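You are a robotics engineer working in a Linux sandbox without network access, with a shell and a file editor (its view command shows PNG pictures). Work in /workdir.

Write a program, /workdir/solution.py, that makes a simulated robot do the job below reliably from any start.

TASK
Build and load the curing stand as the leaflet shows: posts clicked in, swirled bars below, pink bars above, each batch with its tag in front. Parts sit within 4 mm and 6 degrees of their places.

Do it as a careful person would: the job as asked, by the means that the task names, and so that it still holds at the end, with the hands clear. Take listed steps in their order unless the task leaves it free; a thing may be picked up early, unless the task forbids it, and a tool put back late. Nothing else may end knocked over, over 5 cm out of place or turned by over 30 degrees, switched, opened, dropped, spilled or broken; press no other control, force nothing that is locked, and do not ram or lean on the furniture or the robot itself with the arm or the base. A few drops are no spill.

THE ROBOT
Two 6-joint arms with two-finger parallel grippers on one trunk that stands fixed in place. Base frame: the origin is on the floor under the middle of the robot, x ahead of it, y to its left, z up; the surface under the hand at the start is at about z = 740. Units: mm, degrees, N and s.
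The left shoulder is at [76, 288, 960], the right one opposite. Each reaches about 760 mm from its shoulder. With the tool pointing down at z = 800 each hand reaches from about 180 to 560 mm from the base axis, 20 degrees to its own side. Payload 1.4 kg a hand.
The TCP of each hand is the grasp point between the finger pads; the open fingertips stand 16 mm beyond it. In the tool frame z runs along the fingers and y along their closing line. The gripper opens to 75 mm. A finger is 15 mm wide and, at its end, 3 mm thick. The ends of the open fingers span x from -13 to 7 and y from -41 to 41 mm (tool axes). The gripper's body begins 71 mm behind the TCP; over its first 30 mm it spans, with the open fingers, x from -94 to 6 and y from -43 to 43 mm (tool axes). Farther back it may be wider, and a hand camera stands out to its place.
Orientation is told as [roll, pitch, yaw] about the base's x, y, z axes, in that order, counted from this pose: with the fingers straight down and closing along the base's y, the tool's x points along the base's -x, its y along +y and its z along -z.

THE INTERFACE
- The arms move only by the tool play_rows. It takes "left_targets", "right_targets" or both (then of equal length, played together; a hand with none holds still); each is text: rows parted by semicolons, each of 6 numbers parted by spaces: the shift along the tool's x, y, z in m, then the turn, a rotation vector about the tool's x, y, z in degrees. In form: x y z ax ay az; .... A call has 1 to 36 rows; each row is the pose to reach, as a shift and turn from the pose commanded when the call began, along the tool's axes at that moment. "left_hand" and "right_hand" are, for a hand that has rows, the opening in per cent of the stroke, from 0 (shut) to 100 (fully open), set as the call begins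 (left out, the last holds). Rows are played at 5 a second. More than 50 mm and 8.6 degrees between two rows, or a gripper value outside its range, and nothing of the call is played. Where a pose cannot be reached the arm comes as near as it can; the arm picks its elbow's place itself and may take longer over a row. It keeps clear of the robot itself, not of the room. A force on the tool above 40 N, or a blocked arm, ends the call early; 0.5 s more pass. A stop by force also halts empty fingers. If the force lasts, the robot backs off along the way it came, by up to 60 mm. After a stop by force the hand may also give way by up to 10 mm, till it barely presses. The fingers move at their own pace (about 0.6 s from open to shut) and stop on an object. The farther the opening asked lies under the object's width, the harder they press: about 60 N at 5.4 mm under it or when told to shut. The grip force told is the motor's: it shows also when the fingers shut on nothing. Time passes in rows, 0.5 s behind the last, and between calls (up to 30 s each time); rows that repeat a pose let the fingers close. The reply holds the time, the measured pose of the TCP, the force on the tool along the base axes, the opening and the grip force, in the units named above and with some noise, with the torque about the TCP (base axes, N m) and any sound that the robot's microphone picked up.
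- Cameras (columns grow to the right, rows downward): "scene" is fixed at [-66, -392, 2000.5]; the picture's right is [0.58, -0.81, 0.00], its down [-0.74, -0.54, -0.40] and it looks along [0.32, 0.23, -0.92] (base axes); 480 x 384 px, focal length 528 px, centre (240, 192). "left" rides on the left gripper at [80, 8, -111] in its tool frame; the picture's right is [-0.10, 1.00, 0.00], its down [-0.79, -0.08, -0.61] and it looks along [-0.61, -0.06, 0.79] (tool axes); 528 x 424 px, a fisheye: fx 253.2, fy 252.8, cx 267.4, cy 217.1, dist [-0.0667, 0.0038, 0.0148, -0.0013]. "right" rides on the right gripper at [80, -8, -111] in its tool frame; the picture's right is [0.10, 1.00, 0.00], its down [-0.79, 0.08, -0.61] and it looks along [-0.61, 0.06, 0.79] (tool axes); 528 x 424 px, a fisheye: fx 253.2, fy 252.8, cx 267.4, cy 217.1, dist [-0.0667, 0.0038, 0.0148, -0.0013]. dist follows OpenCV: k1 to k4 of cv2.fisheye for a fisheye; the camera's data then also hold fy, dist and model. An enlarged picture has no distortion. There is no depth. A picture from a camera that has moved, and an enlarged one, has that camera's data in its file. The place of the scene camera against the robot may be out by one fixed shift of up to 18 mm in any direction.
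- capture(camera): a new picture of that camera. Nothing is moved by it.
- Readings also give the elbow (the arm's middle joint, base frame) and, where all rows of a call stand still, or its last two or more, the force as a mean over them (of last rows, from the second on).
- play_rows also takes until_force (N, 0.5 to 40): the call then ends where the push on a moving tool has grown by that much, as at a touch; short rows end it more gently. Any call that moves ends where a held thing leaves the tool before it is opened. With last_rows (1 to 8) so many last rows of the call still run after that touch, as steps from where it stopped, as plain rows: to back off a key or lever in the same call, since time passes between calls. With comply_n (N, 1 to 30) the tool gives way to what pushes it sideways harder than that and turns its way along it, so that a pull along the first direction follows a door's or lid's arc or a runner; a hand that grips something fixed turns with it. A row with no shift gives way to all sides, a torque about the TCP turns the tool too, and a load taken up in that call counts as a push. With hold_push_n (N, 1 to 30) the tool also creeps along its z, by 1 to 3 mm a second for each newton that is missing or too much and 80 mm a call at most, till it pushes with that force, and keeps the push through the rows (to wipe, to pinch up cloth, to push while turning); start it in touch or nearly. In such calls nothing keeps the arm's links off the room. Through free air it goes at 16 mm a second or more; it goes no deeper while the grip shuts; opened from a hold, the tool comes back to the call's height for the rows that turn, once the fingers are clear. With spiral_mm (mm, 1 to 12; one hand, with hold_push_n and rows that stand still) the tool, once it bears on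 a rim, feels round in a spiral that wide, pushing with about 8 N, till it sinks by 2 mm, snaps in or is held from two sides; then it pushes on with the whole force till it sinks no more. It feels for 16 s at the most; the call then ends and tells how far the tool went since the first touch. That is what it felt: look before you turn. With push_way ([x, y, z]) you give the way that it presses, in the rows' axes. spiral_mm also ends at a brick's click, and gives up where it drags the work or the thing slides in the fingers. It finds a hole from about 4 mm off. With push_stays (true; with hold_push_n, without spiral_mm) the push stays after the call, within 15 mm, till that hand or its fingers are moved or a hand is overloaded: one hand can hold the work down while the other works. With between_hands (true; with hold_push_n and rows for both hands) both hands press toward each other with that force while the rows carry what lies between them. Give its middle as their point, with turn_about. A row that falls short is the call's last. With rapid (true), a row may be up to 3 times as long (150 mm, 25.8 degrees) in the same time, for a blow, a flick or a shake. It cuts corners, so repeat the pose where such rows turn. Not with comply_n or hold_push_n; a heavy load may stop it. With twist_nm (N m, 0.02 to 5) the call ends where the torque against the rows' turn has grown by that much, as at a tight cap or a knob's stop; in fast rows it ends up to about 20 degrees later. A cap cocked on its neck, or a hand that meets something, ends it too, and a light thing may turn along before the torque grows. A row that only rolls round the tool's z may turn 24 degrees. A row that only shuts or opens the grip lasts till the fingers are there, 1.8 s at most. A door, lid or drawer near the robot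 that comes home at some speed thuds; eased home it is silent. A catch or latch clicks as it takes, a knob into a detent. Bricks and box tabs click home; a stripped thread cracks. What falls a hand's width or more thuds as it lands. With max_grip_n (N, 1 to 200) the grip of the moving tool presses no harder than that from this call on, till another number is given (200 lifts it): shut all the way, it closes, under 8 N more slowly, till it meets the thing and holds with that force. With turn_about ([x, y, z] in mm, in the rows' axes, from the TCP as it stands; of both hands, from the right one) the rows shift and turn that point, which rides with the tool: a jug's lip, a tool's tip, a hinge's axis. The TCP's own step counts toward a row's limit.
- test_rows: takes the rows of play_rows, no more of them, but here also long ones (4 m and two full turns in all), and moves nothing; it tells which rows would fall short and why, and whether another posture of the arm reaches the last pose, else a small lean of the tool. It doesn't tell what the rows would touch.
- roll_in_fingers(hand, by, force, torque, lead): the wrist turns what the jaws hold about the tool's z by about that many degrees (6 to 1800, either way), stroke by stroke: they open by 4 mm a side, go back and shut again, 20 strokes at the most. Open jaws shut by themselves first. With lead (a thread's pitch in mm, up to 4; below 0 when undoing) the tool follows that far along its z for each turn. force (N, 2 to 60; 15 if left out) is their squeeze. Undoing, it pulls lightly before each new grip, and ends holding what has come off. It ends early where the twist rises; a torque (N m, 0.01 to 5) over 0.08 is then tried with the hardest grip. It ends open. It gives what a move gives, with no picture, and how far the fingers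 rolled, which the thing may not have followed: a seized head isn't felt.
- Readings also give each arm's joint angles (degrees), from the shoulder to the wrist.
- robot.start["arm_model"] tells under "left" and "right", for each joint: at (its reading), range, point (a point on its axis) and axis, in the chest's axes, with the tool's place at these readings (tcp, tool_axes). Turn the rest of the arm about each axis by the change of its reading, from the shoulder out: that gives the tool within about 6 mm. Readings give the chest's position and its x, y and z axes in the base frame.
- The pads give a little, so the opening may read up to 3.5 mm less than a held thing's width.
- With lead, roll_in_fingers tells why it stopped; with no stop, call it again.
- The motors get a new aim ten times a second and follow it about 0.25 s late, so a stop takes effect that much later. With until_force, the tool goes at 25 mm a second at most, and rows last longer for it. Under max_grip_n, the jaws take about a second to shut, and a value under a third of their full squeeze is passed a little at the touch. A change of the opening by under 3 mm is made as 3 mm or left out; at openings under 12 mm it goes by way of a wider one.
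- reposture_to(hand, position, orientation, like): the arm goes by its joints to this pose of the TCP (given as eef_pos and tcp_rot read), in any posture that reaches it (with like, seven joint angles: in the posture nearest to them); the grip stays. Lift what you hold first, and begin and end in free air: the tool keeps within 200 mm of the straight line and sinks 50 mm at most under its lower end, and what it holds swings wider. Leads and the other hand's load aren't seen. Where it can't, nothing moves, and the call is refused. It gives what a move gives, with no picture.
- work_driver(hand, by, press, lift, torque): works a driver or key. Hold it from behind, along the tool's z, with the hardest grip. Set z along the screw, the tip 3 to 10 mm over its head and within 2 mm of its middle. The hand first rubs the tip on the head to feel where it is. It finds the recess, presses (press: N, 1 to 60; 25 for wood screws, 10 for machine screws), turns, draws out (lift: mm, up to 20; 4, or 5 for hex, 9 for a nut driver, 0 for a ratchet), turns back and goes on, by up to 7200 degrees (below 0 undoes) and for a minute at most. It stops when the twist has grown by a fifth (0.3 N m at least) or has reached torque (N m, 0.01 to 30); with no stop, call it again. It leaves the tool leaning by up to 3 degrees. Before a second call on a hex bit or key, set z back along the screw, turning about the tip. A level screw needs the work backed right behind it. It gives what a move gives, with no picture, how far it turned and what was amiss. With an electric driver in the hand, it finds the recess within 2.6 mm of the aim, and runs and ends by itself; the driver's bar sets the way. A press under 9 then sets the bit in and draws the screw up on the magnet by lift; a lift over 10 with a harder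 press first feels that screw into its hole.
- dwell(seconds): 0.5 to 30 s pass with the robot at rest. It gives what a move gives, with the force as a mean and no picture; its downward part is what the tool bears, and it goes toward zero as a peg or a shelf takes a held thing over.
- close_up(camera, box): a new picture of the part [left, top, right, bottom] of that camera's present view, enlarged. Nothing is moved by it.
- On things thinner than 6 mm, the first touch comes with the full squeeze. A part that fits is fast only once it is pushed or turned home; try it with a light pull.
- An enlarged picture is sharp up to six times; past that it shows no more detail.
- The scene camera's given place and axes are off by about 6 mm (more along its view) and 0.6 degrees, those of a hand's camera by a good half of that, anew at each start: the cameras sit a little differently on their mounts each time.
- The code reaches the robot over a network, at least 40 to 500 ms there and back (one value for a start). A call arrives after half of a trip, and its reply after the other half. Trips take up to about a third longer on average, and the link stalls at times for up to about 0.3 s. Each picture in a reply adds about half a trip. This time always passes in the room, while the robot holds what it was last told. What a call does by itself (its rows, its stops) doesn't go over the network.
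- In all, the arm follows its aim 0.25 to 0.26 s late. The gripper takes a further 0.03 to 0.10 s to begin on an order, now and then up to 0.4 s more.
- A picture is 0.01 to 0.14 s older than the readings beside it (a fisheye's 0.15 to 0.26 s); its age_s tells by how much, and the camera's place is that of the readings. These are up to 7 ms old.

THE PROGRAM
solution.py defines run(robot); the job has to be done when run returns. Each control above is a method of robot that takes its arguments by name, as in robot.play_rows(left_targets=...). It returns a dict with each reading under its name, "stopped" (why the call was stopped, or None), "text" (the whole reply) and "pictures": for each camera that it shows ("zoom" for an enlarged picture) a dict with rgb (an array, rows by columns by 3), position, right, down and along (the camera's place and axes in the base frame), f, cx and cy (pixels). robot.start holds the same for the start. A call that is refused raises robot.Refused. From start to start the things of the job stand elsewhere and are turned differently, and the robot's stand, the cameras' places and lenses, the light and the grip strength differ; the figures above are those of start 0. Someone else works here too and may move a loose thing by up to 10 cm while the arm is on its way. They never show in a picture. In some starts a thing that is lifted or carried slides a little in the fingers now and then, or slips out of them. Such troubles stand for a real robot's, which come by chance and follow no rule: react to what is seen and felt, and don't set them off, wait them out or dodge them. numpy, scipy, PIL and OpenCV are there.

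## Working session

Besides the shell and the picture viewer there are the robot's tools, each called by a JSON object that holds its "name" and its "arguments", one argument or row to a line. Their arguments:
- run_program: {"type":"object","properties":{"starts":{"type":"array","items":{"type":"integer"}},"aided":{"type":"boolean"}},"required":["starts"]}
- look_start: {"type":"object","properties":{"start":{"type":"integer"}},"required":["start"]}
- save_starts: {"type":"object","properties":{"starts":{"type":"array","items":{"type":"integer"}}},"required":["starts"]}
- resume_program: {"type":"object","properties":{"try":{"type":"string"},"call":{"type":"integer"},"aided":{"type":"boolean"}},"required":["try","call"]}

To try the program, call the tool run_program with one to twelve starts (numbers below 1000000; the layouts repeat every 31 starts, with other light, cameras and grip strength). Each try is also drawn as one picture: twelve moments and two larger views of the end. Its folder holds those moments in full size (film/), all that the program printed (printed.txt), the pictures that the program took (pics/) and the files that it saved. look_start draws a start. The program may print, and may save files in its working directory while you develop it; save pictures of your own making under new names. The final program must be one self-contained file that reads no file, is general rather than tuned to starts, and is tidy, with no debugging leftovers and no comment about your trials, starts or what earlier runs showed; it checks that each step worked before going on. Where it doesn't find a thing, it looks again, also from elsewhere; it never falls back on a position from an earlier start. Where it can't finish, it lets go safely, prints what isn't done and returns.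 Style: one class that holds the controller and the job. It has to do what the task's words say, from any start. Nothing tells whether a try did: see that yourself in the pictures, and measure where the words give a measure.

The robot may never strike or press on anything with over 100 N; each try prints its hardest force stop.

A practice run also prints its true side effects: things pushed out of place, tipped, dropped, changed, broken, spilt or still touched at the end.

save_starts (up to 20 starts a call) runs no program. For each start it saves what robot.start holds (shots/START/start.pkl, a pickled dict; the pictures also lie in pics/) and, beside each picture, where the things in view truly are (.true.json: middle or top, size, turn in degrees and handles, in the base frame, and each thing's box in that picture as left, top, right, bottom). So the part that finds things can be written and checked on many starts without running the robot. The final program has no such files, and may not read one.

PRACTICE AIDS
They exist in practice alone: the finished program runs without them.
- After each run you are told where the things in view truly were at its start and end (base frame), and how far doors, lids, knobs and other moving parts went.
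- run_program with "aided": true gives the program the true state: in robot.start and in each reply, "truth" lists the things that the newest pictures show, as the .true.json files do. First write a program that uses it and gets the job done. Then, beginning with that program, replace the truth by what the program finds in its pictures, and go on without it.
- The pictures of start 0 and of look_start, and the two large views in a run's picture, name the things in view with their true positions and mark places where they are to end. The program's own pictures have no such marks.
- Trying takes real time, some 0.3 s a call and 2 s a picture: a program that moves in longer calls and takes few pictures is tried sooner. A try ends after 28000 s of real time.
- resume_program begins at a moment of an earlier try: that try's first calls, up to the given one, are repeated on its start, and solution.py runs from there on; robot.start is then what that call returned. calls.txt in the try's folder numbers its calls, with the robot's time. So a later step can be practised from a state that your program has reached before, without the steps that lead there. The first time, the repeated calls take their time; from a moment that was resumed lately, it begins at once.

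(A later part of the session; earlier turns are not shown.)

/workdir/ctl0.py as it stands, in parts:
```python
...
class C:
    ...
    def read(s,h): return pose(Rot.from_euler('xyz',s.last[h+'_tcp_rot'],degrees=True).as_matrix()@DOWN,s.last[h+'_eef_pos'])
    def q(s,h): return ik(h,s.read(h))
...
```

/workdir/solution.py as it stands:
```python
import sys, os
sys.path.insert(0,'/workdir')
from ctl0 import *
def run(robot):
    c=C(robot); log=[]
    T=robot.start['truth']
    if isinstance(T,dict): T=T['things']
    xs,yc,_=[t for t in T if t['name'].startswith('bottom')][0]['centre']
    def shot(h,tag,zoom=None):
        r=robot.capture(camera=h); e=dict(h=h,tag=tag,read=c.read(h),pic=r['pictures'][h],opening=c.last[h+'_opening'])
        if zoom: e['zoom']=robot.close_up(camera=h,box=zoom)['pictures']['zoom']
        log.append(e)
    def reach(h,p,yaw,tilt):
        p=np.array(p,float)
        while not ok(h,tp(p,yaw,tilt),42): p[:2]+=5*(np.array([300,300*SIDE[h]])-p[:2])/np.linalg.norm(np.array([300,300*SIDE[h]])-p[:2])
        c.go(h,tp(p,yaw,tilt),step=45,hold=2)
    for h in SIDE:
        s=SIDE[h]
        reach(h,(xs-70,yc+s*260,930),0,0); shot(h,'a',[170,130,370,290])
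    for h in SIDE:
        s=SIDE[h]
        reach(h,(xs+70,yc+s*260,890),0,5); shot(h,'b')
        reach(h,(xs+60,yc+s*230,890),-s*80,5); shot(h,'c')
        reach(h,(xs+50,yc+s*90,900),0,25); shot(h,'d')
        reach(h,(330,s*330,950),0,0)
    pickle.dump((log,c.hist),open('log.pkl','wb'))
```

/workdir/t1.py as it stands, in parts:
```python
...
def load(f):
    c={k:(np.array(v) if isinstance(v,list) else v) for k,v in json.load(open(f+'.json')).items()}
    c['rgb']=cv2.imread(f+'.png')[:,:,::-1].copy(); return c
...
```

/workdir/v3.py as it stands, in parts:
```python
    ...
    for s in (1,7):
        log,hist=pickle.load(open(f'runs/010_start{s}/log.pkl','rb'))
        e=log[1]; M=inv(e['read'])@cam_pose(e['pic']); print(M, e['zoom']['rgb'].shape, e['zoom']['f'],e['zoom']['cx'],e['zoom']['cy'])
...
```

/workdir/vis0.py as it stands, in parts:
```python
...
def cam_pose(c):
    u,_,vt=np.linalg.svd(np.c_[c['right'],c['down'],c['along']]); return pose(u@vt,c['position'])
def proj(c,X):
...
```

View /workdir/v/a.png

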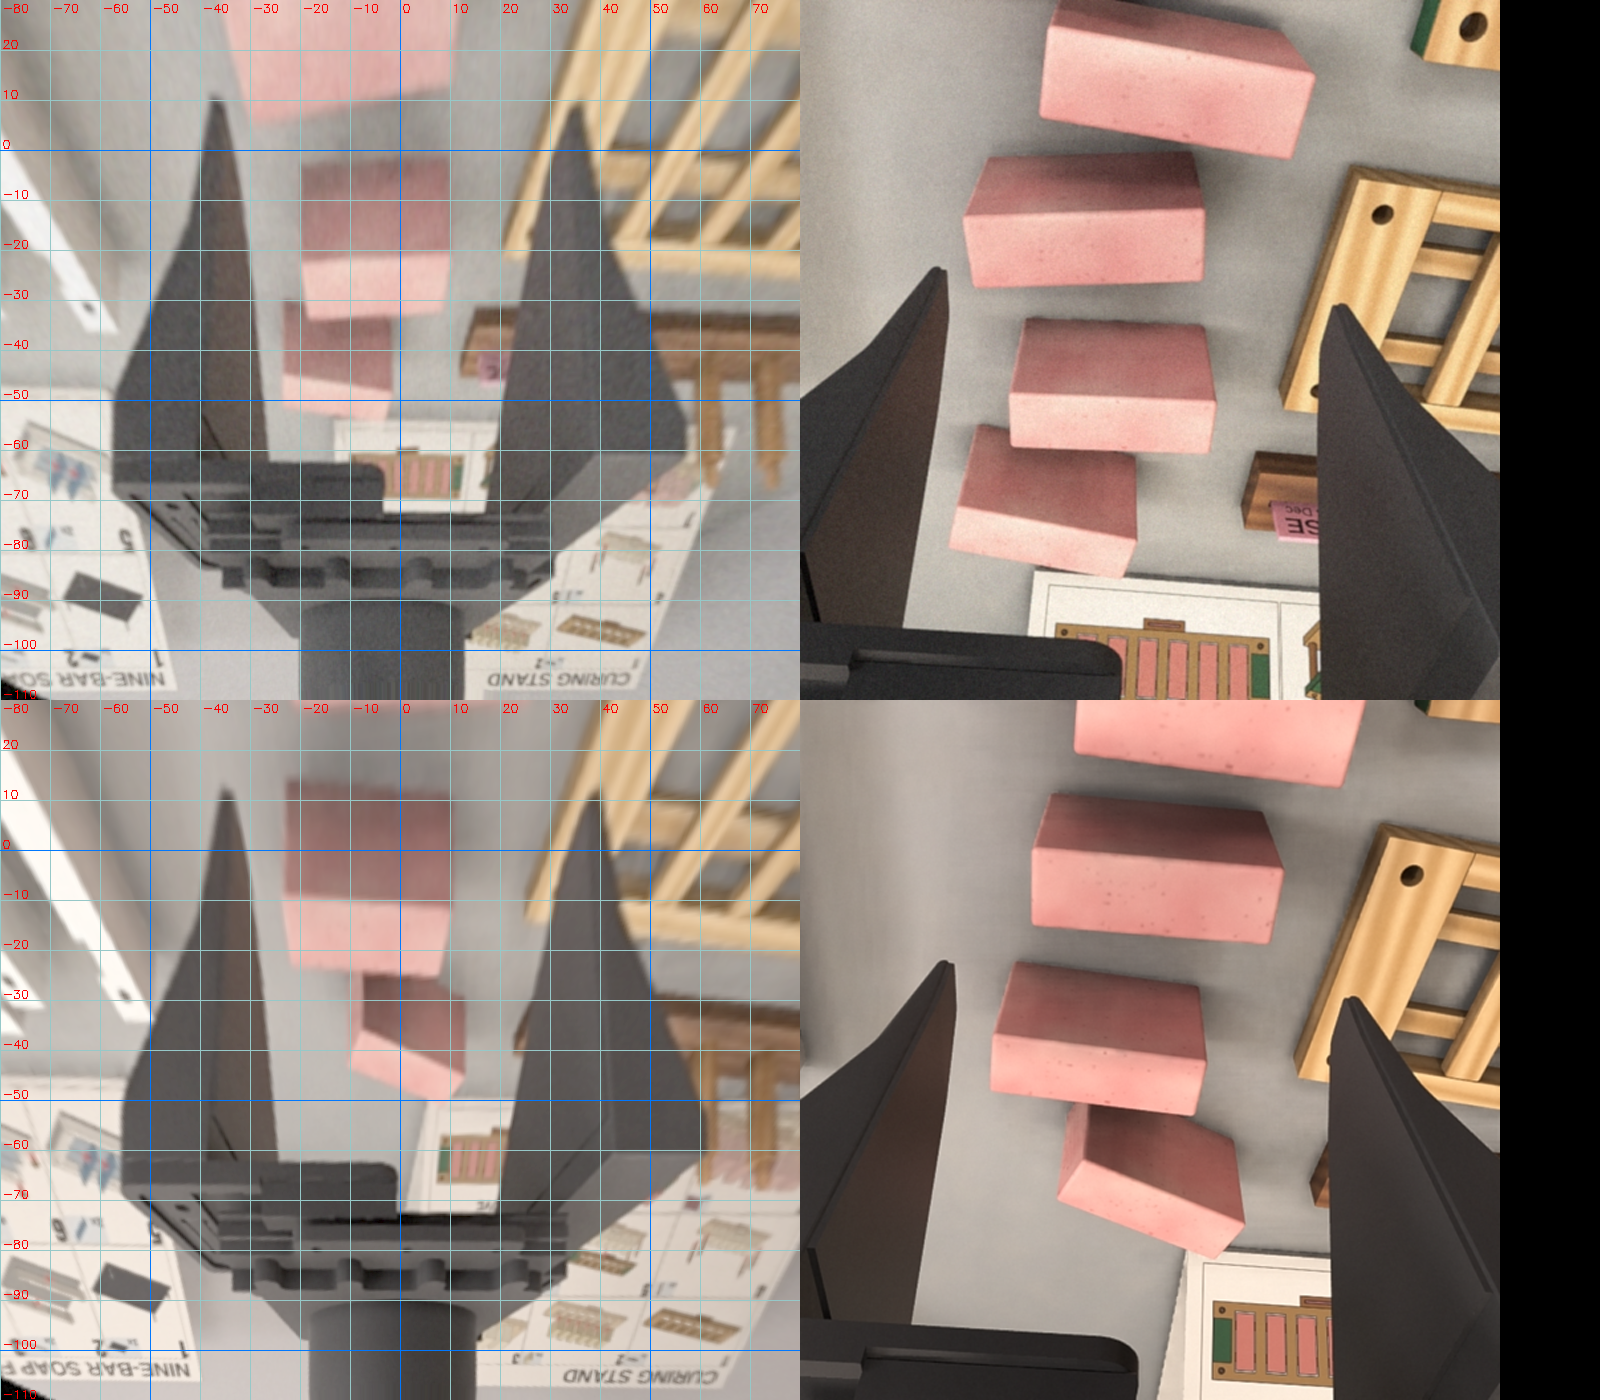

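```bash
cd /workdir
mkdir -p parts && cat > parts/a_geometry.py <<'E'
"""Builds and loads the soap curing stand in the leaflet's order.

The hand cameras fit outline models of the parts.  A Kalman filter learns from these fits how far
each arm truly is from its readings, and every part is steered to its seat by sight.
Units are mm, degrees and N; poses are 4 x 4 matrices in the base frame.
"""
from itertools import product
from types import SimpleNamespace as Bag

import cv2
import numpy as np
from scipy.spatial.transform import Rotation

TABLE = 740.0
SIDE = {'left': 1, 'right': -1}
DOWN = np.diag([-1.0, 1.0, -1.0])


# ---------------------------------------------------------------- poses and arm geometry

def rx(a):
    c, s = np.cos(np.radians(a)), np.sin(np.radians(a))
    return np.array([[1, 0, 0], [0, c, -s], [0, s, c]])


def ry(a):
    c, s = np.cos(np.radians(a)), np.sin(np.radians(a))
    return np.array([[c, 0, s], [0, 1, 0], [-s, 0, c]])


def rz(a):
    c, s = np.cos(np.radians(a)), np.sin(np.radians(a))
    return np.array([[c, -s, 0], [s, c, 0], [0, 0, 1]])


def pose(p=(0, 0, 0), R=np.eye(3)):
    T = np.eye(4)
    T[:3, :3], T[:3, 3] = R, p
    return T


def inv(T):
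    return pose(-T[:3, :3].T @ T[:3, 3], T[:3, :3].T)


def apply(T, points):
    return np.asarray(points, float) @ T[:3, :3].T + T[:3, 3]


def nudged(T, step):
    """T shifted, and turned about its own origin, by a step given in the outer frame's axes."""
    return pose(T[:3, 3] + step[:3], Rotation.from_rotvec(step[3:], degrees=True).as_matrix() @ T[:3, :3])


def offset(A, B):
    """The step that nudges A to B."""
    return np.r_[B[:3, 3] - A[:3, 3], Rotation.from_matrix(B[:3, :3] @ A[:3, :3].T).as_rotvec(degrees=True)]


def raised(T, height):
    return pose((0, 0, height)) @ T


def heading(T):
    return np.degrees(np.arctan2(T[1, 0], T[0, 0]))


def unit(v):
    return v / (np.linalg.norm(v, axis=-1, keepdims=True) + 1e-12)


def tool_turn(yaw=0.0, tilt=0.0):
    """Fingers down, then swung ahead by tilt about their closing line, then turned by yaw."""
    return rz(yaw) @ ry(-tilt) @ DOWN


def shoulder(hand):
    return np.array([60.0, 300.0 * SIDE[hand], 960.0])


def chain(hand, q):
    """The tool's pose and the Jacobian (mm and degrees per degree) at the six joint angles q."""
    A = rz(q[0])
    B = A @ ry(q[1])
    C = B @ ry(q[2] - 90)
    D = C @ ry(q[3] - 90)
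    R = D @ rx(q[4]) @ rz(q[5]) @ DOWN
    links = [shoulder(hand), A @ [20, 0, 0], B @ [0, 0, 264], C @ [245, 0, 60], D @ [0, 0, -74], np.zeros(3)]
    points = np.cumsum(links, 0)
    tcp = points[-1] + R @ [44, 0, 166.3]
    axes = np.array([A[:, 2], A[:, 1], A[:, 1], A[:, 1], D[:, 0], -R[:, 2]])
    return pose(tcp, R), np.c_[np.radians(np.cross(axes, tcp - points)), axes].T


def joints(hand, T):
    """The joint angles that bring the tool to T."""
    R = T[:3, :3]
    wrist = T[:3, 3] - R @ [44, 0, 166.3] - shoulder(hand)
    swing = np.degrees(np.arctan2(wrist[1], wrist[0]))
    M = rz(-swing) @ R @ DOWN
    pitch = np.degrees(np.arctan2(M[0, 2], M[2, 2]))
    v = rz(-swing) @ wrist + ry(pitch) @ [0, 0, 74] - [20, 0, 0]
    upper, fore = 264.0, np.hypot(245, 60)
    bend = np.arccos(np.clip((v[0] ** 2 + v[2] ** 2 - upper ** 2 - fore ** 2) / (2 * upper * fore), -1, 1))
    lift = np.degrees(np.arctan2(v[0], v[2]) - np.arctan2(fore * np.sin(bend), upper + fore * np.cos(bend)))
    elbow = np.degrees(bend + np.arctan2(60, 245))
    return np.array([swing, lift, elbow, pitch + 180 - lift - elbow,
                     np.degrees(np.arcsin(-M[1, 2])), np.degrees(np.arctan2(M[1, 0], M[1, 1]))])


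def joint_margin(q):
    """Degrees left to the nearest end of a joint's useful range."""
    return min(q[2] - 30, 165 - q[2], 110 - q[1], 86 - abs(q[3]), 84 - abs(q[4]), 115 - abs(q[5]))

E
cat > parts/b_models.py <<'E'

# ---------------------------------------------------------------- shapes of the parts

# Colour weights under which an outline is a step down from inside to outside; ANY takes every step.
WOOD, DARK_WOOD, PINK = (1.2, 0.3, -1.0), (1.0, -0.9, -0.6), (1.0, -2.0, 1.0)
BRIGHT, DARK, ANY = (0.4, 0.4, 0.2), (-0.4, -0.4, -0.2), (0.0, 0.0, 0.0)

# A shelf's origin is under the middle of its frame; y runs along it and the tag holder is at -x.
SHELF_TOP, POCKET_FLOOR = 17.0, 8.0
POCKETS = [48.0 * (k - 2.5) for k in range(6)]
HOLES = [(44.0 * i, 156.0 * j) for i in (1, -1) for j in (1, -1)]
SLOT_X = -65.5
# Bars, tags and the rack have their origin in the middle; half sizes:
BAR, TAG, RACK = np.array([41.5, 14.0, 30.0]), np.array([1.5, 25.0, 18.0]), np.array([20.0, 170.0, 9.0])
RACK_POSTS, RACK_TAGS = (-75.0, -25.0, 25.0, 75.0), (-135.0, 135.0)
# A post's origin is the middle of its lower shoulder.
POST_RADIUS, POST_BODY, PEG_RADIUS, PEG_UP, PEG_DOWN = 8.0, 86.0, 4.0, 22.0, 14.0


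def line(a, b, outward, colour, step=4.0):
    """Outline samples, a row each: point, tangent, outward direction, colour weights."""
    a, b = np.array(a, float), np.array(b, float)
    n = max(1, round(np.linalg.norm(b - a) / step))
    points = a + ((np.arange(n) + 0.5) / n)[:, None] * (b - a)
    return np.c_[points, np.tile(np.r_[unit(b - a), outward, colour], (n, 1))]


def arc(centre, radius, angles, sense, colour):
    out = np.c_[np.cos(np.radians(angles)), np.sin(np.radians(angles)), 0 * angles]
    return np.c_[centre + radius * out, np.cross([0, 0, 1], out), sense * out, np.tile(colour, (len(out), 1))]


def shelf_outline(green):
    top, rows = SHELF_TOP, []
    for s in (-1, 1):
        rows += [line((57, 2 * s, top), (57, 168 * s, top), (1, 0, 0), WOOD),
                 line((-57, 36 * s, top), (-57, 168 * s, top), (-1, 0, 0), WOOD),
                 line((-72, 33 * s, top), (-59, 33 * s, top), (0, s, 0), WOOD),
                 line((-74, 0, top), (-74, 31 * s, top), (-1, 0, 0), WOOD),
                 line((SLOT_X + 2.15 * s, -24, top), (SLOT_X + 2.15 * s, 24, top), (-s, 0, 0), WOOD)]
        for a, b in ((-54, -34), (34, 54)) if green else ((-54, 54),):
            rows.append(line((a, 170 * s, top), (b, 170 * s, top), (0, s, 0), WOOD))
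        if not green:
            rows.append(line((-41, 136 * s, top), (41, 136 * s, top), (0, -s, 0), WOOD))
        for y in POCKETS:
            rows.append(line((44 * s, y - 13, top), (44 * s, y + 13, top), (-s, 0, 0), WOOD))
            rows += [line((23 * s + 6 * t, y - 10, 8), (23 * s + 6 * t, y + 10, 8), (t, 0, 0), WOOD) for t in (-1, 1)]
        for k, (a, b) in product(range(-2, 3), ((-41, -33), (-12, 12), (33, 41))):
            rows.append(line((a, 48 * k + 8 * s, 16.7), (b, 48 * k + 8 * s, 16.7), (0, s, 0), WOOD))
    rows += [arc((x, y, top), 4.8 if green else 4.3, np.arange(0.0, 360, 36), -1, WOOD) for x, y in HOLES]
    return np.vstack(rows)


def box_outline(half, eye, colour, crease, step=3.0):
    """The edges of a box that show from eye; a crease steps down from the upper face to the side."""
    rows = []
    for along, si, sj in product(range(3), (-1, 1), (-1, 1)):
        i, j = [k for k in range(3) if k != along]
        ni, nj, t = si * np.eye(3)[i], sj * np.eye(3)[j], np.eye(3)[along]
        middle = (ni + nj) * (half - 0.15)
        facing = unit(eye - middle) @ np.c_[ni, nj]
        ends = middle - t * max(half[along] - 2, 0.5), middle + t * max(half[along] - 2, 0.5)
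        if facing.min() < 0 < facing.max():
            rows.append(line(*ends, ni + nj, colour, step))
        elif facing.min() > 0.1 and crease is not None and j == 2:
            rows.append(line(*ends, ni - nj, crease, step))
    return np.vstack(rows)


def post_outline(eye):
    toward = np.degrees(np.arctan2(eye[1], eye[0]))
    rows = [arc((0, 0, 0), POST_RADIUS, toward + np.arange(-60.0, 61, 12), 1, ANY)]
    for s, (radius, a, b) in product((-1, 1), ((POST_RADIUS, 2, POST_BODY - 2), (PEG_RADIUS, -PEG_DOWN + 4, -2),
                                               (PEG_RADIUS, POST_BODY + 6, POST_BODY + PEG_UP - 4))):
        out = rz(toward + s * np.degrees(np.arccos(min(1.0, radius / np.hypot(*eye[:2])))))[:, 0]
        rows.append(line(radius * out + [0, 0, a], radius * out + [0, 0, b], out, ANY, 2.5))
    return np.vstack(rows)


def finger_outline(opening):
    rows = []
    for s in (-1, 1):
        y = opening / 2
        rim = [(FP[0], s * (y + FP[1]), 12), (FP[0], s * (y + FP[2]), -12)]
        rows += [line(*rim, (0, s, 0), DARK, 1.5),
                 line((FP[0], s * (y + FP[3]), -22), (FP[0], s * (y + FP[4]), -42), (0, s, 0), DARK, 2),
                 line((FP[5], s * y, 8), (FP[6], s * y, -30), (0, -s, 0), DARK, 2.5),
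                 line((FP[7], s * (y + 0.7), 16), (FP[7], s * (y + 2.0), 16), (0, 0, 1), DARK, 0.25)]
    return np.vstack(rows)

FP = [6, 3, 6, 10, 18, -10, -39, 4]


def hand_boxes(hand, opening):
    """The gripper and its camera as boxes (low corner, high corner) in the tool frame."""
    steps = ((16, 0, -16, 4.5), (0, -16, -28, 7), (-16, -38, -45, 16), (-38, -50, -65, 22), (-50, -70, -94, 22))
    boxes = [((back, min(s * opening / 2, s * (opening / 2 + thick)), rear),
              (7, max(s * opening / 2, s * (opening / 2 + thick)), front))
             for front, rear, back, thick in steps for s in (-1, 1)]
    return np.array(boxes + [((-94, -45, -220), (7, 45, -60))], float)


SHELF_BOXES = np.array(
    [((50.5 * s - 6.5, -136, 0), (50.5 * s + 6.5, 136, 17)) for s in (-1, 1)]
    + [((-57, 153 * s - 17, 0), (57, 153 * s + 17, 17)) for s in (-1, 1)]
    + [((23 * s - 6, -136, 0), (23 * s + 6, 136, 8)) for s in (-1, 1)]
    + [((-44, 48 * k - 8, 8), (44, 48 * k + 8, 16.7)) for k in range(-2, 3)] + [((-74, -33, 0), (-57, 33, 17))], float)
SHELF_OUTLINE = {'bottom shelf': shelf_outline(False), 'green shelf': shelf_outline(True)}
BOXES = {'bottom shelf': SHELF_BOXES, 'green shelf': SHELF_BOXES, 'rack': np.array([(-RACK, RACK)]),
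         'swirled bar': np.array([(-BAR, BAR)]), 'pink bar': np.array([(-BAR, BAR)]),
         'swirl tag': np.array([(-TAG, TAG)]), 'rose tag': np.array([(-TAG, TAG)]),
         'post': np.array([((-7, -7, 0), (7, 7, POST_BODY)), ((-3, -3, POST_BODY), (3, 3, POST_BODY + PEG_UP))], float)}


def outline(kind, eye):
    """The outline samples of a part as seen from eye, both in the part's own frame."""
    if kind in SHELF_OUTLINE:
        return SHELF_OUTLINE[kind]
    if kind == 'post':
        return post_outline(eye)
    return box_outline(BOXES[kind][0, 1], eye, *{
        'rack': (DARK_WOOD, None, 4.0), 'pink bar': (PINK, BRIGHT), 'swirled bar': (ANY, ANY),
        'rose tag': (PINK, None, 2.0), 'swirl tag': (ANY, None, 2.0)}[kind])


def crosses(points, eye, boxes, grow, start=0.0):
    """Which sight lines from the points to the eye run through a box, from start mm along them on."""
    way = eye - points
    length = np.linalg.norm(way, axis=1)
    way = way / length[:, None]
    way[np.abs(way) < 1e-9] = 1e-9
    hit = np.zeros(len(points), bool)
    for low, high in boxes:
        a, b = (low - grow - points) / way, (high + grow - points) / way
        enter, leave = np.minimum(a, b).max(1), np.maximum(a, b).min(1)
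        hit |= (enter < leave) & (leave > start) & (enter < length)
    return hit


# ---------------------------------------------------------------- pictures

def project(lens, X):
    """Pixels of points given in the camera's frame."""
    x, y, z = X[..., 0], X[..., 1], X[..., 2]
    if lens.get('model') == 'fisheye':
        radius = np.hypot(x, y) + 1e-9
        angle = np.arctan2(radius, z)
        scale = angle * np.polyval(np.r_[lens['dist'][::-1], 1.0], angle ** 2) / radius
    else:
        scale = 1 / np.maximum(z, 1e-3)
    return np.stack([lens['cx'] + lens['f'] * x * scale, lens['cy'] + lens.get('fy', lens['f']) * y * scale], -1) - 0.5


def sample(image, pixels):
    pixels = np.clip(pixels, -1, 2000).astype(np.float32)
    return cv2.remap(image, pixels[..., 0], pixels[..., 1], cv2.INTER_LINEAR, borderMode=cv2.BORDER_REPLICATE)


def pixels_of(view, points):
    return project(view.lens, apply(inv(view.tool @ view.mount), points))


def in_picture(view, points):
    X = apply(inv(view.tool @ view.mount), points)
    uv = project(view.lens, X)
    height, width = view.image.shape[:2]
    return (uv > 3).all(1) & (uv < [width - 4, height - 4]).all(1) & (unit(X)[:, 2] > np.cos(np.radians(61)))


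def find_edges(view, rows, reach):
    """Seeks each outline sample (base frame) across its edge within reach pixels.

    Returns the pixels found, the edges' normals in the picture and the steps' strengths."""
    X = rows[:, :3]
    uv = pixels_of(view, X)
    tangent = unit(pixels_of(view, X + 0.1 * rows[:, 3:6]) - uv)
    normal = np.c_[-tangent[:, 1], tangent[:, 0]]
    normal *= np.where(((pixels_of(view, X + 0.1 * rows[:, 6:9]) - uv) * normal).sum(1) < 0, -1, 1)[:, None]
    s = np.arange(-reach - 1, reach + 1.01, 0.5)
    across = uv[:, None] + s[None, :, None] * normal[:, None]
    profile = sum(sample(view.image, across + k * tangent[:, None]) for k in (-1, 0, 1)) / 3
    drop, s = profile[:, :-2] - profile[:, 2:], s[1:-1]
    colour = rows[:, 9:12]
    any_step = np.sqrt((drop ** 2).mean(2) + 1.5 * (drop[..., 0] - drop[..., 2]) ** 2)
    step = np.where(colour.any(1)[:, None], np.einsum('nsc,nc->ns', drop, colour), any_step)
    peak = np.where((step[:, 1:-1] >= step[:, :-2]) & (step[:, 1:-1] >= step[:, 2:]), step[:, 1:-1], 0)
    best = np.argmax(np.sqrt(np.maximum(peak, 0)) * np.exp(-0.4 * (s[1:-1] / reach) ** 2), 1) + 1
    before, here, after = (step[np.arange(len(X)), best + k] for k in (-1, 0, 1))
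    shift = s[best] + 0.5 * np.clip(0.5 * (before - after) / np.minimum(before - 2 * here + after, -1e-6), -1, 1)
    return uv + normal * shift[:, None], normal, peak[np.arange(len(X)), best - 1]


def edge_errors(view, points, found, normal):
    """How far the points lie off their edges in pixels, and that error's gradient in space."""
    error, *moved = (((pixels_of(view, points + d) - found) * normal).sum(1) for d in np.r_[[np.zeros(3)], 0.01 * np.eye(3)])
    return error, (np.array(moved).T - error[:, None]) / 0.01


def lever(points, origin, gradient):
    """The gradient with respect to a step (shift and turn) of the body that carries the points."""
    return np.c_[gradient, np.radians(np.cross(points - origin, gradient))]


def placed(T, rows):
    R = T[:3, :3].T
    return np.c_[apply(T, rows[:, :3]), rows[:, 3:6] @ R, rows[:, 6:9] @ R, rows[:, 9:]]


def balanced(rgb):
    """The picture scaled so that the grey of table and floor reads 128."""
    image = cv2.GaussianBlur(rgb.astype(np.float32), (0, 0), 0.6)
    dots = image[::4, ::4].reshape(-1, 3)
    dots = dots[(dots.mean(1) > 75) & (dots.max(1) < 250)]
    grey = np.median(dots, 0)
    for _ in range(3):
        tint = np.ptp(np.log(np.maximum(dots, 1) / grey), axis=1)
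        grey = np.median(dots[tint < np.median(tint)], 0)
    return image, 128 / grey

E
cat > v4.py <<'E'
exec(open('parts/a_geometry.py').read()+open('parts/b_models.py').read())
import pickle
from scipy.optimize import least_squares
np.set_printoptions(precision=2,suppress=True,linewidth=200)
def cam_pose(c):
    u,_,vt=np.linalg.svd(np.c_[c['right'],c['down'],c['along']]); return pose(c['position'],u@vt)
V={}
for s in range(10):
    log,_=pickle.load(open(f'runs/010_start{s}/log.pkl','rb'))
    for e in log:
        im,g=balanced(e['pic']['rgb']); lens={k:v for k,v in e['pic'].items() if k!='rgb'}
        V.setdefault((s,e['h']),[]).append(Bag(image=im*g.astype('f'),lens=lens,tool=np.eye(4),mount=inv(e['read'])@cam_pose(e['pic']),g=g))
    print(s,[v.g.round(2).tolist() for v in V[s,'left']][:3],np.std([v.mount[:3,3] for v in V[s,'left']],0))
def calib(views):
    M0=views[0].M0 if hasattr(views[0],'M0') else views[0].mount; views[0].M0=M0
    M=M0; W0=np.diag(1/np.array([3,3,3,.35,.35,.35])**2); rows=finger_outline(75)
    for reach in (12,9,6,3,2,2):
        H=W0.copy(); g=W0@offset(M0,M); out=[]
        for v in views:
            v.mount=M
            f,n,st=find_edges(v,rows,reach); e,gr=edge_errors(v,rows[:,:3],f,n); J=-lever(rows[:,:3],M[:3,3],gr)
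            w=(st>8)/(1+(e/(reach/3))**2); H+=J.T@(J*w[:,None]); g+=J.T@(w*e); out.append((v,f,n,w,e))
        M=nudged(M,-np.linalg.solve(H,g))
    return offset(M0,M),out
for it in range(4):
    R={k:calib(v) for k,v in V.items()}
    D=np.array([r[0] for r in R.values()])
    print('mean L',D[::2].mean(0),'R',D[1::2].mean(0),'sd',D.std(0),np.median(np.abs(np.concatenate([o[4] for r in R.values() for o in r[1]]))))
    n0=len(finger_outline(75))
    def res(p):
        FP[:]=list(p[:8]); rows=finger_outline(75)
        if len(rows)!=n0: return np.full(m,3.)
        d=p[8:].reshape(-1,3); o=[]
        for i,r in enumerate(R.values()):
            for v,f,n,w,e in r[1]: o.append(np.sqrt(w)*((pixels_of(v,rows[:,:3]-d[i])-f)*n).sum(1))
        return np.concatenate(o+[((D[:,:3]+d)/2).ravel()*3])
    p0=np.r_[FP,np.zeros(60)]; m=len(res(p0)); p=least_squares(res,p0,max_nfev=6).x; FP[:]=list(p[:8]); print(p[:8])
print(D)
E=np.array([o[4] for r in R.values() for o in r[1]]); print(np.median(E,0))
E
python3 v4.py
```

```text
0 [[1.090000033378601, 1.090000033378601, 1.090000033378601], [1.0700000524520874, 1.059999942779541, 1.0800000429153442], [1.1699999570846558, 1.159999966621399, 1.1699999570846558]] [0.2  0.38 0.13]
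1 [[1.0299999713897705, 1.0700000524520874, 1.1200000047683716], [1.059999942779541, 1.090000033378601, 1.149999976158142], [0.9900000095367432, 1.0299999713897705, 1.090000033378601]] [0.11 0.22 0.1 ]
2 [[0.9800000190734863, 1.0399999618530273, 1.1200000047683716], [0.9300000071525574, 0.9900000095367432, 1.0700000524520874], [0.8799999952316284, 0.949999988079071, 1.059999942779541]] [0.18 0.26 0.06]
3 [[1.0299999713897705, 1.0099999904632568, 1.0], [1.159999966621399, 1.149999976158142, 1.1399999856948853], [1.2599999904632568, 1.2400000095367432, 1.2200000286102295]] [0.09 0.11 0.09]
4 [[1.0199999809265137, 0.9700000286102295, 0.949999988079071], [1.0199999809265137, 0.9800000190734863, 0.9599999785423279], [1.2000000476837158, 1.1399999856948853, 1.100000023841858]] [0.25 0.09 0.24]
5 [[0.9599999785423279, 1.0099999904632568, 1.0800000429153442], [0.9300000071525574, 0.9800000190734863, 1.0399999618530273], [1.0299999713897705, 1.0700000524520874, 1.159999966621399]] [0.29 0.29 0.2 ]
6 [[0.9200000166893005, 0.9700000286102295, 1.100000023841858], [0.9300000071525574, 0.9800000190734863, 1.090000033378601], [0.949999988079071, 1.0, 1.1100000143051147]] [0.27 0.27 0.07]
7 [[1.0499999523162842, 1.100000023841858, 1.149999976158142], [1.1200000047683716, 1.1799999475479126, 1.2100000381469727], [1.1699999570846558, 1.2100000381469727, 1.2799999713897705]] [0.21 0.16 0.12]
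8 [[1.0299999713897705, 1.059999942779541, 1.1200000047683716], [0.9800000190734863, 1.0099999904632568, 1.0800000429153442], [1.149999976158142, 1.1799999475479126, 1.25]] [0.27 0.03 0.14]
9 [[0.9800000190734863, 1.0199999809265137, 1.149999976158142], [1.0499999523162842, 1.100000023841858, 1.25], [1.0299999713897705, 1.0800000429153442, 1.2200000286102295]] [0.11 0.19 0.19]
mean L [-2.01 -0.53 -1.68 -0.09  0.82  0.08] R [-0.56 -0.27 -3.45 -0.07  0.81 -0.02] sd [2.6  1.78 3.96 0.12 0.21 0.14] 0.24521368934708776
[  7.89   2.45   6.34  10.32  18.39 -11.98 -38.57   6.69]
mean L [-0.47 -0.75  1.2  -0.14  0.63  0.03] R [ 0.96 -0.14 -0.57 -0.02  0.63 -0.01] sd [2.6  1.8  3.95 0.13 0.2  0.14] 0.13520016208985697
[  7.89   2.36   6.39  10.3   18.41 -12.08 -38.48   6.65]
mean L [-0.38 -0.74  1.28 -0.14  0.57  0.03] R [ 1.05 -0.14 -0.49 -0.02  0.57 -0.01] sd [2.6  1.8  3.95 0.13 0.2  0.14] 0.12768033983167765
[  7.89   2.34   6.39  10.3   18.42 -12.09 -38.47   6.63]
mean L [-0.34 -0.74  1.32 -0.14  0.55  0.03] R [ 1.09 -0.15 -0.45 -0.03  0.55 -0.01] sd [2.6  1.79 3.95 0.13 0.2  0.14] 0.12591199057802216
[  7.89   2.34   6.39  10.31  18.43 -12.09 -38.47   6.63]
[[ 1.13  1.4  -0.99 -0.12  0.66  0.01]
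 [ 2.18  4.22  0.1  -0.06  0.52 -0.05]
 [-0.88 -0.43 -0.38 -0.16  0.52 -0.01]
 [ 3.31  0.2  -4.48  0.22  0.83 -0.34]
 [-2.71  2.14  7.89 -0.1   0.84 -0.07]
 [-0.04 -0.81  3.24 -0.21  0.33  0.22]
 [-1.23 -2.13  4.13  0.02  0.45 -0.03]
 [-1.82 -0.78  3.77 -0.24 -0.01  0.18]
 [-3.13 -0.78  4.92 -0.19  0.42  0.19]
 [ 0.06 -1.15  2.9  -0.07  0.56 -0.17]
 [ 1.1  -3.08 -3.52 -0.    0.36  0.13]
 [ 0.19 -1.15  0.32 -0.02  0.63 -0.03]
 [ 4.67 -2.    0.52 -0.2   0.73  0.25]
 [-3.38  0.51 -1.62 -0.03  0.72  0.15]
 [-4.23 -1.88  8.97 -0.09  0.55 -0.07]
 [ 2.22 -2.28 -3.41  0.15  0.56 -0.1 ]
 [ 2.64  0.95 -4.98 -0.23  0.66  0.08]
 [ 4.59 -2.25 -3.22 -0.14  0.63 -0.03]
 [-0.78 -1.55 -3.35 -0.29  0.25 -0.17]
 [ 3.56  1.96 -2.14  0.13  0.74  0.02]]
[ 0.14  0.12  0.15  0.11  0.08  0.07  0.05  0.08  0.08  0.07  0.04  0.05  0.04  0.05  0.02 -0.03  0.04  0.01  0.   -0.02  0.02  0.03  0.   -0.   -0.01 -0.02 -0.03  0.06 -0.04 -0.25 -0.21 -0.28 -0.2
 -0.19 -0.11 -0.03  0.04  0.06  0.1   0.15  0.13  0.29  0.26  0.34  0.27  0.38  0.17  0.1   0.08  0.07  0.09  0.02  0.04  0.04  0.06 -0.01  0.03  0.01  0.02  0.02  0.02  0.03 -0.02 -0.    0.01 -0.02
 -0.04  0.   -0.   -0.04 -0.01 -0.02 -0.01 -0.03 -0.03 -0.05 -0.07 -0.04  0.04 -0.01 -0.19 -0.3  -0.27 -0.19 -0.18 -0.19 -0.15 -0.08 -0.1   0.02  0.01  0.13  0.15  0.24  0.26  0.32  0.2   0.1   0.05
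  0.01 -0.01  0.01]
```

```bash
cd /workdir && python3 - <<'E'
import re
s=open('parts/b_models.py').read()
a=s.index('def finger_outline'); b=s.index('def hand_boxes')
s=s[:a]+'''def finger_outline(opening):
    rows = []
    for s in (-1, 1):
        y = opening / 2
        rows += [line((FP[0], s * (y + FP[1]), 12), (FP[8], s * (y + FP[2]), -12), (0, s, 0), DARK, 1.5),
                 line((FP[9], s * (y + FP[3]), -22), (FP[9], s * (y + FP[4]), -42), (0, s, 0), DARK, 2),
                 line((FP[5], s * y, 6), (FP[6], s * y, -18), (0, -s, 0), DARK, 1.5),
                 line((FP[7], s * (y + 0.7), 16), (FP[7], s * (y + 2.0), 16), (0, 0, 1), DARK, 0.25)]
    return np.vstack(rows)

FP = [7, 2.4, 6.4, 10.3, 18.4, -13.5, -30, 6.6, 7, 7]


'''+s[b:]
open('parts/b_models.py','w').write(s)
s=open('v4.py').read()
s=s.replace("    print(s,[v.g","    0 and print(s,[v.g")
a=s.index('    def res(p)'); b=s.index('print(D)')
s=s[:a]+'''    def res(p):
        FP[:]=list(p[:10]); rows=finger_outline(75)
        if len(rows)!=n0: return np.full(m,3.)
        d=p[10:].reshape(-1,6); o=[]
        for i,r in enumerate(R.values()):
            for v,f,n,w,e in r[1]: o.append(np.sqrt(w)*((project(v.lens,apply(inv(nudged(v.mount,d[i])),rows[:,:3]))-f)*n).sum(1))
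        return np.concatenate(o+[((D+d)/[3,3,3,.3,.3,.3]).ravel(),(D+d).mean(0)*[5,5,5,100,100,100],(p[[0,8,9]]-7)*1.])
    p0=np.r_[FP,np.zeros(120)]; m=len(res(p0)); p=least_squares(res,p0,max_nfev=5).x; FP[:]=list(p[:10]); print(p[:10])
'''+s[b:].replace('print(D)\n','')
s=s.replace('range(4)','range(3)')
open('v4.py','w').write(s)
E
python3 v4.py
```

```text
mean L [-1.03 -0.99  0.38 -0.16  0.62 -0.09] R [ 0.35  0.14 -1.44  0.    0.67  0.12] sd [2.61 1.8  3.95 0.15 0.21 0.2 ] 0.17732295307246912
[  6.     2.46   6.41   9.4   17.75 -14.56 -30.45   4.7    6.4    7.13]
mean L [-0.95 -0.85  0.88 -0.19  0.16  0.01] R [ 0.49  0.03 -0.95  0.04  0.18  0.03] sd [2.59 1.83 3.98 0.17 0.21 0.14] 0.11669664212993586
[  5.94   2.49   6.48   9.48  17.87 -14.58 -30.41   4.4    6.32   7.06]
mean L [-0.68 -0.78  0.91 -0.18  0.01  0.03] R [ 0.77 -0.05 -0.91  0.02  0.02  0.01] sd [2.6  1.8  3.99 0.16 0.21 0.14] 0.10771923068979955
[  5.99   2.45   6.49   9.49  17.88 -14.59 -30.43   4.37   6.3    7.04]
[ 0.11  0.06  0.05  0.06  0.07  0.02  0.01  0.04  0.06  0.03  0.03  0.03  0.04  0.05  0.04 -0.01  0.02  0.03 -0.01  0.01 -0.01  0.03  0.   -0.01  0.04  0.01  0.03  0.24  0.14  0.02 -0.1  -0.1  -0.04
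 -0.07 -0.14 -0.04 -0.04 -0.03  0.02  0.04  0.05  0.08  0.08  0.09  0.14  0.18  0.13  0.09  0.05  0.03  0.   -0.03 -0.03  0.01 -0.02 -0.07 -0.04 -0.02 -0.04 -0.01 -0.02 -0.02 -0.02 -0.04 -0.01 -0.
 -0.03 -0.01 -0.02 -0.01 -0.   -0.   -0.01  0.03  0.01  0.03  0.02  0.01  0.26  0.12 -0.04 -0.05 -0.1  -0.12 -0.13 -0.05 -0.03 -0.06 -0.08 -0.07 -0.08 -0.06 -0.03 -0.02 -0.05  0.03  0.05  0.1   0.06
  0.01 -0.03 -0.04]
```

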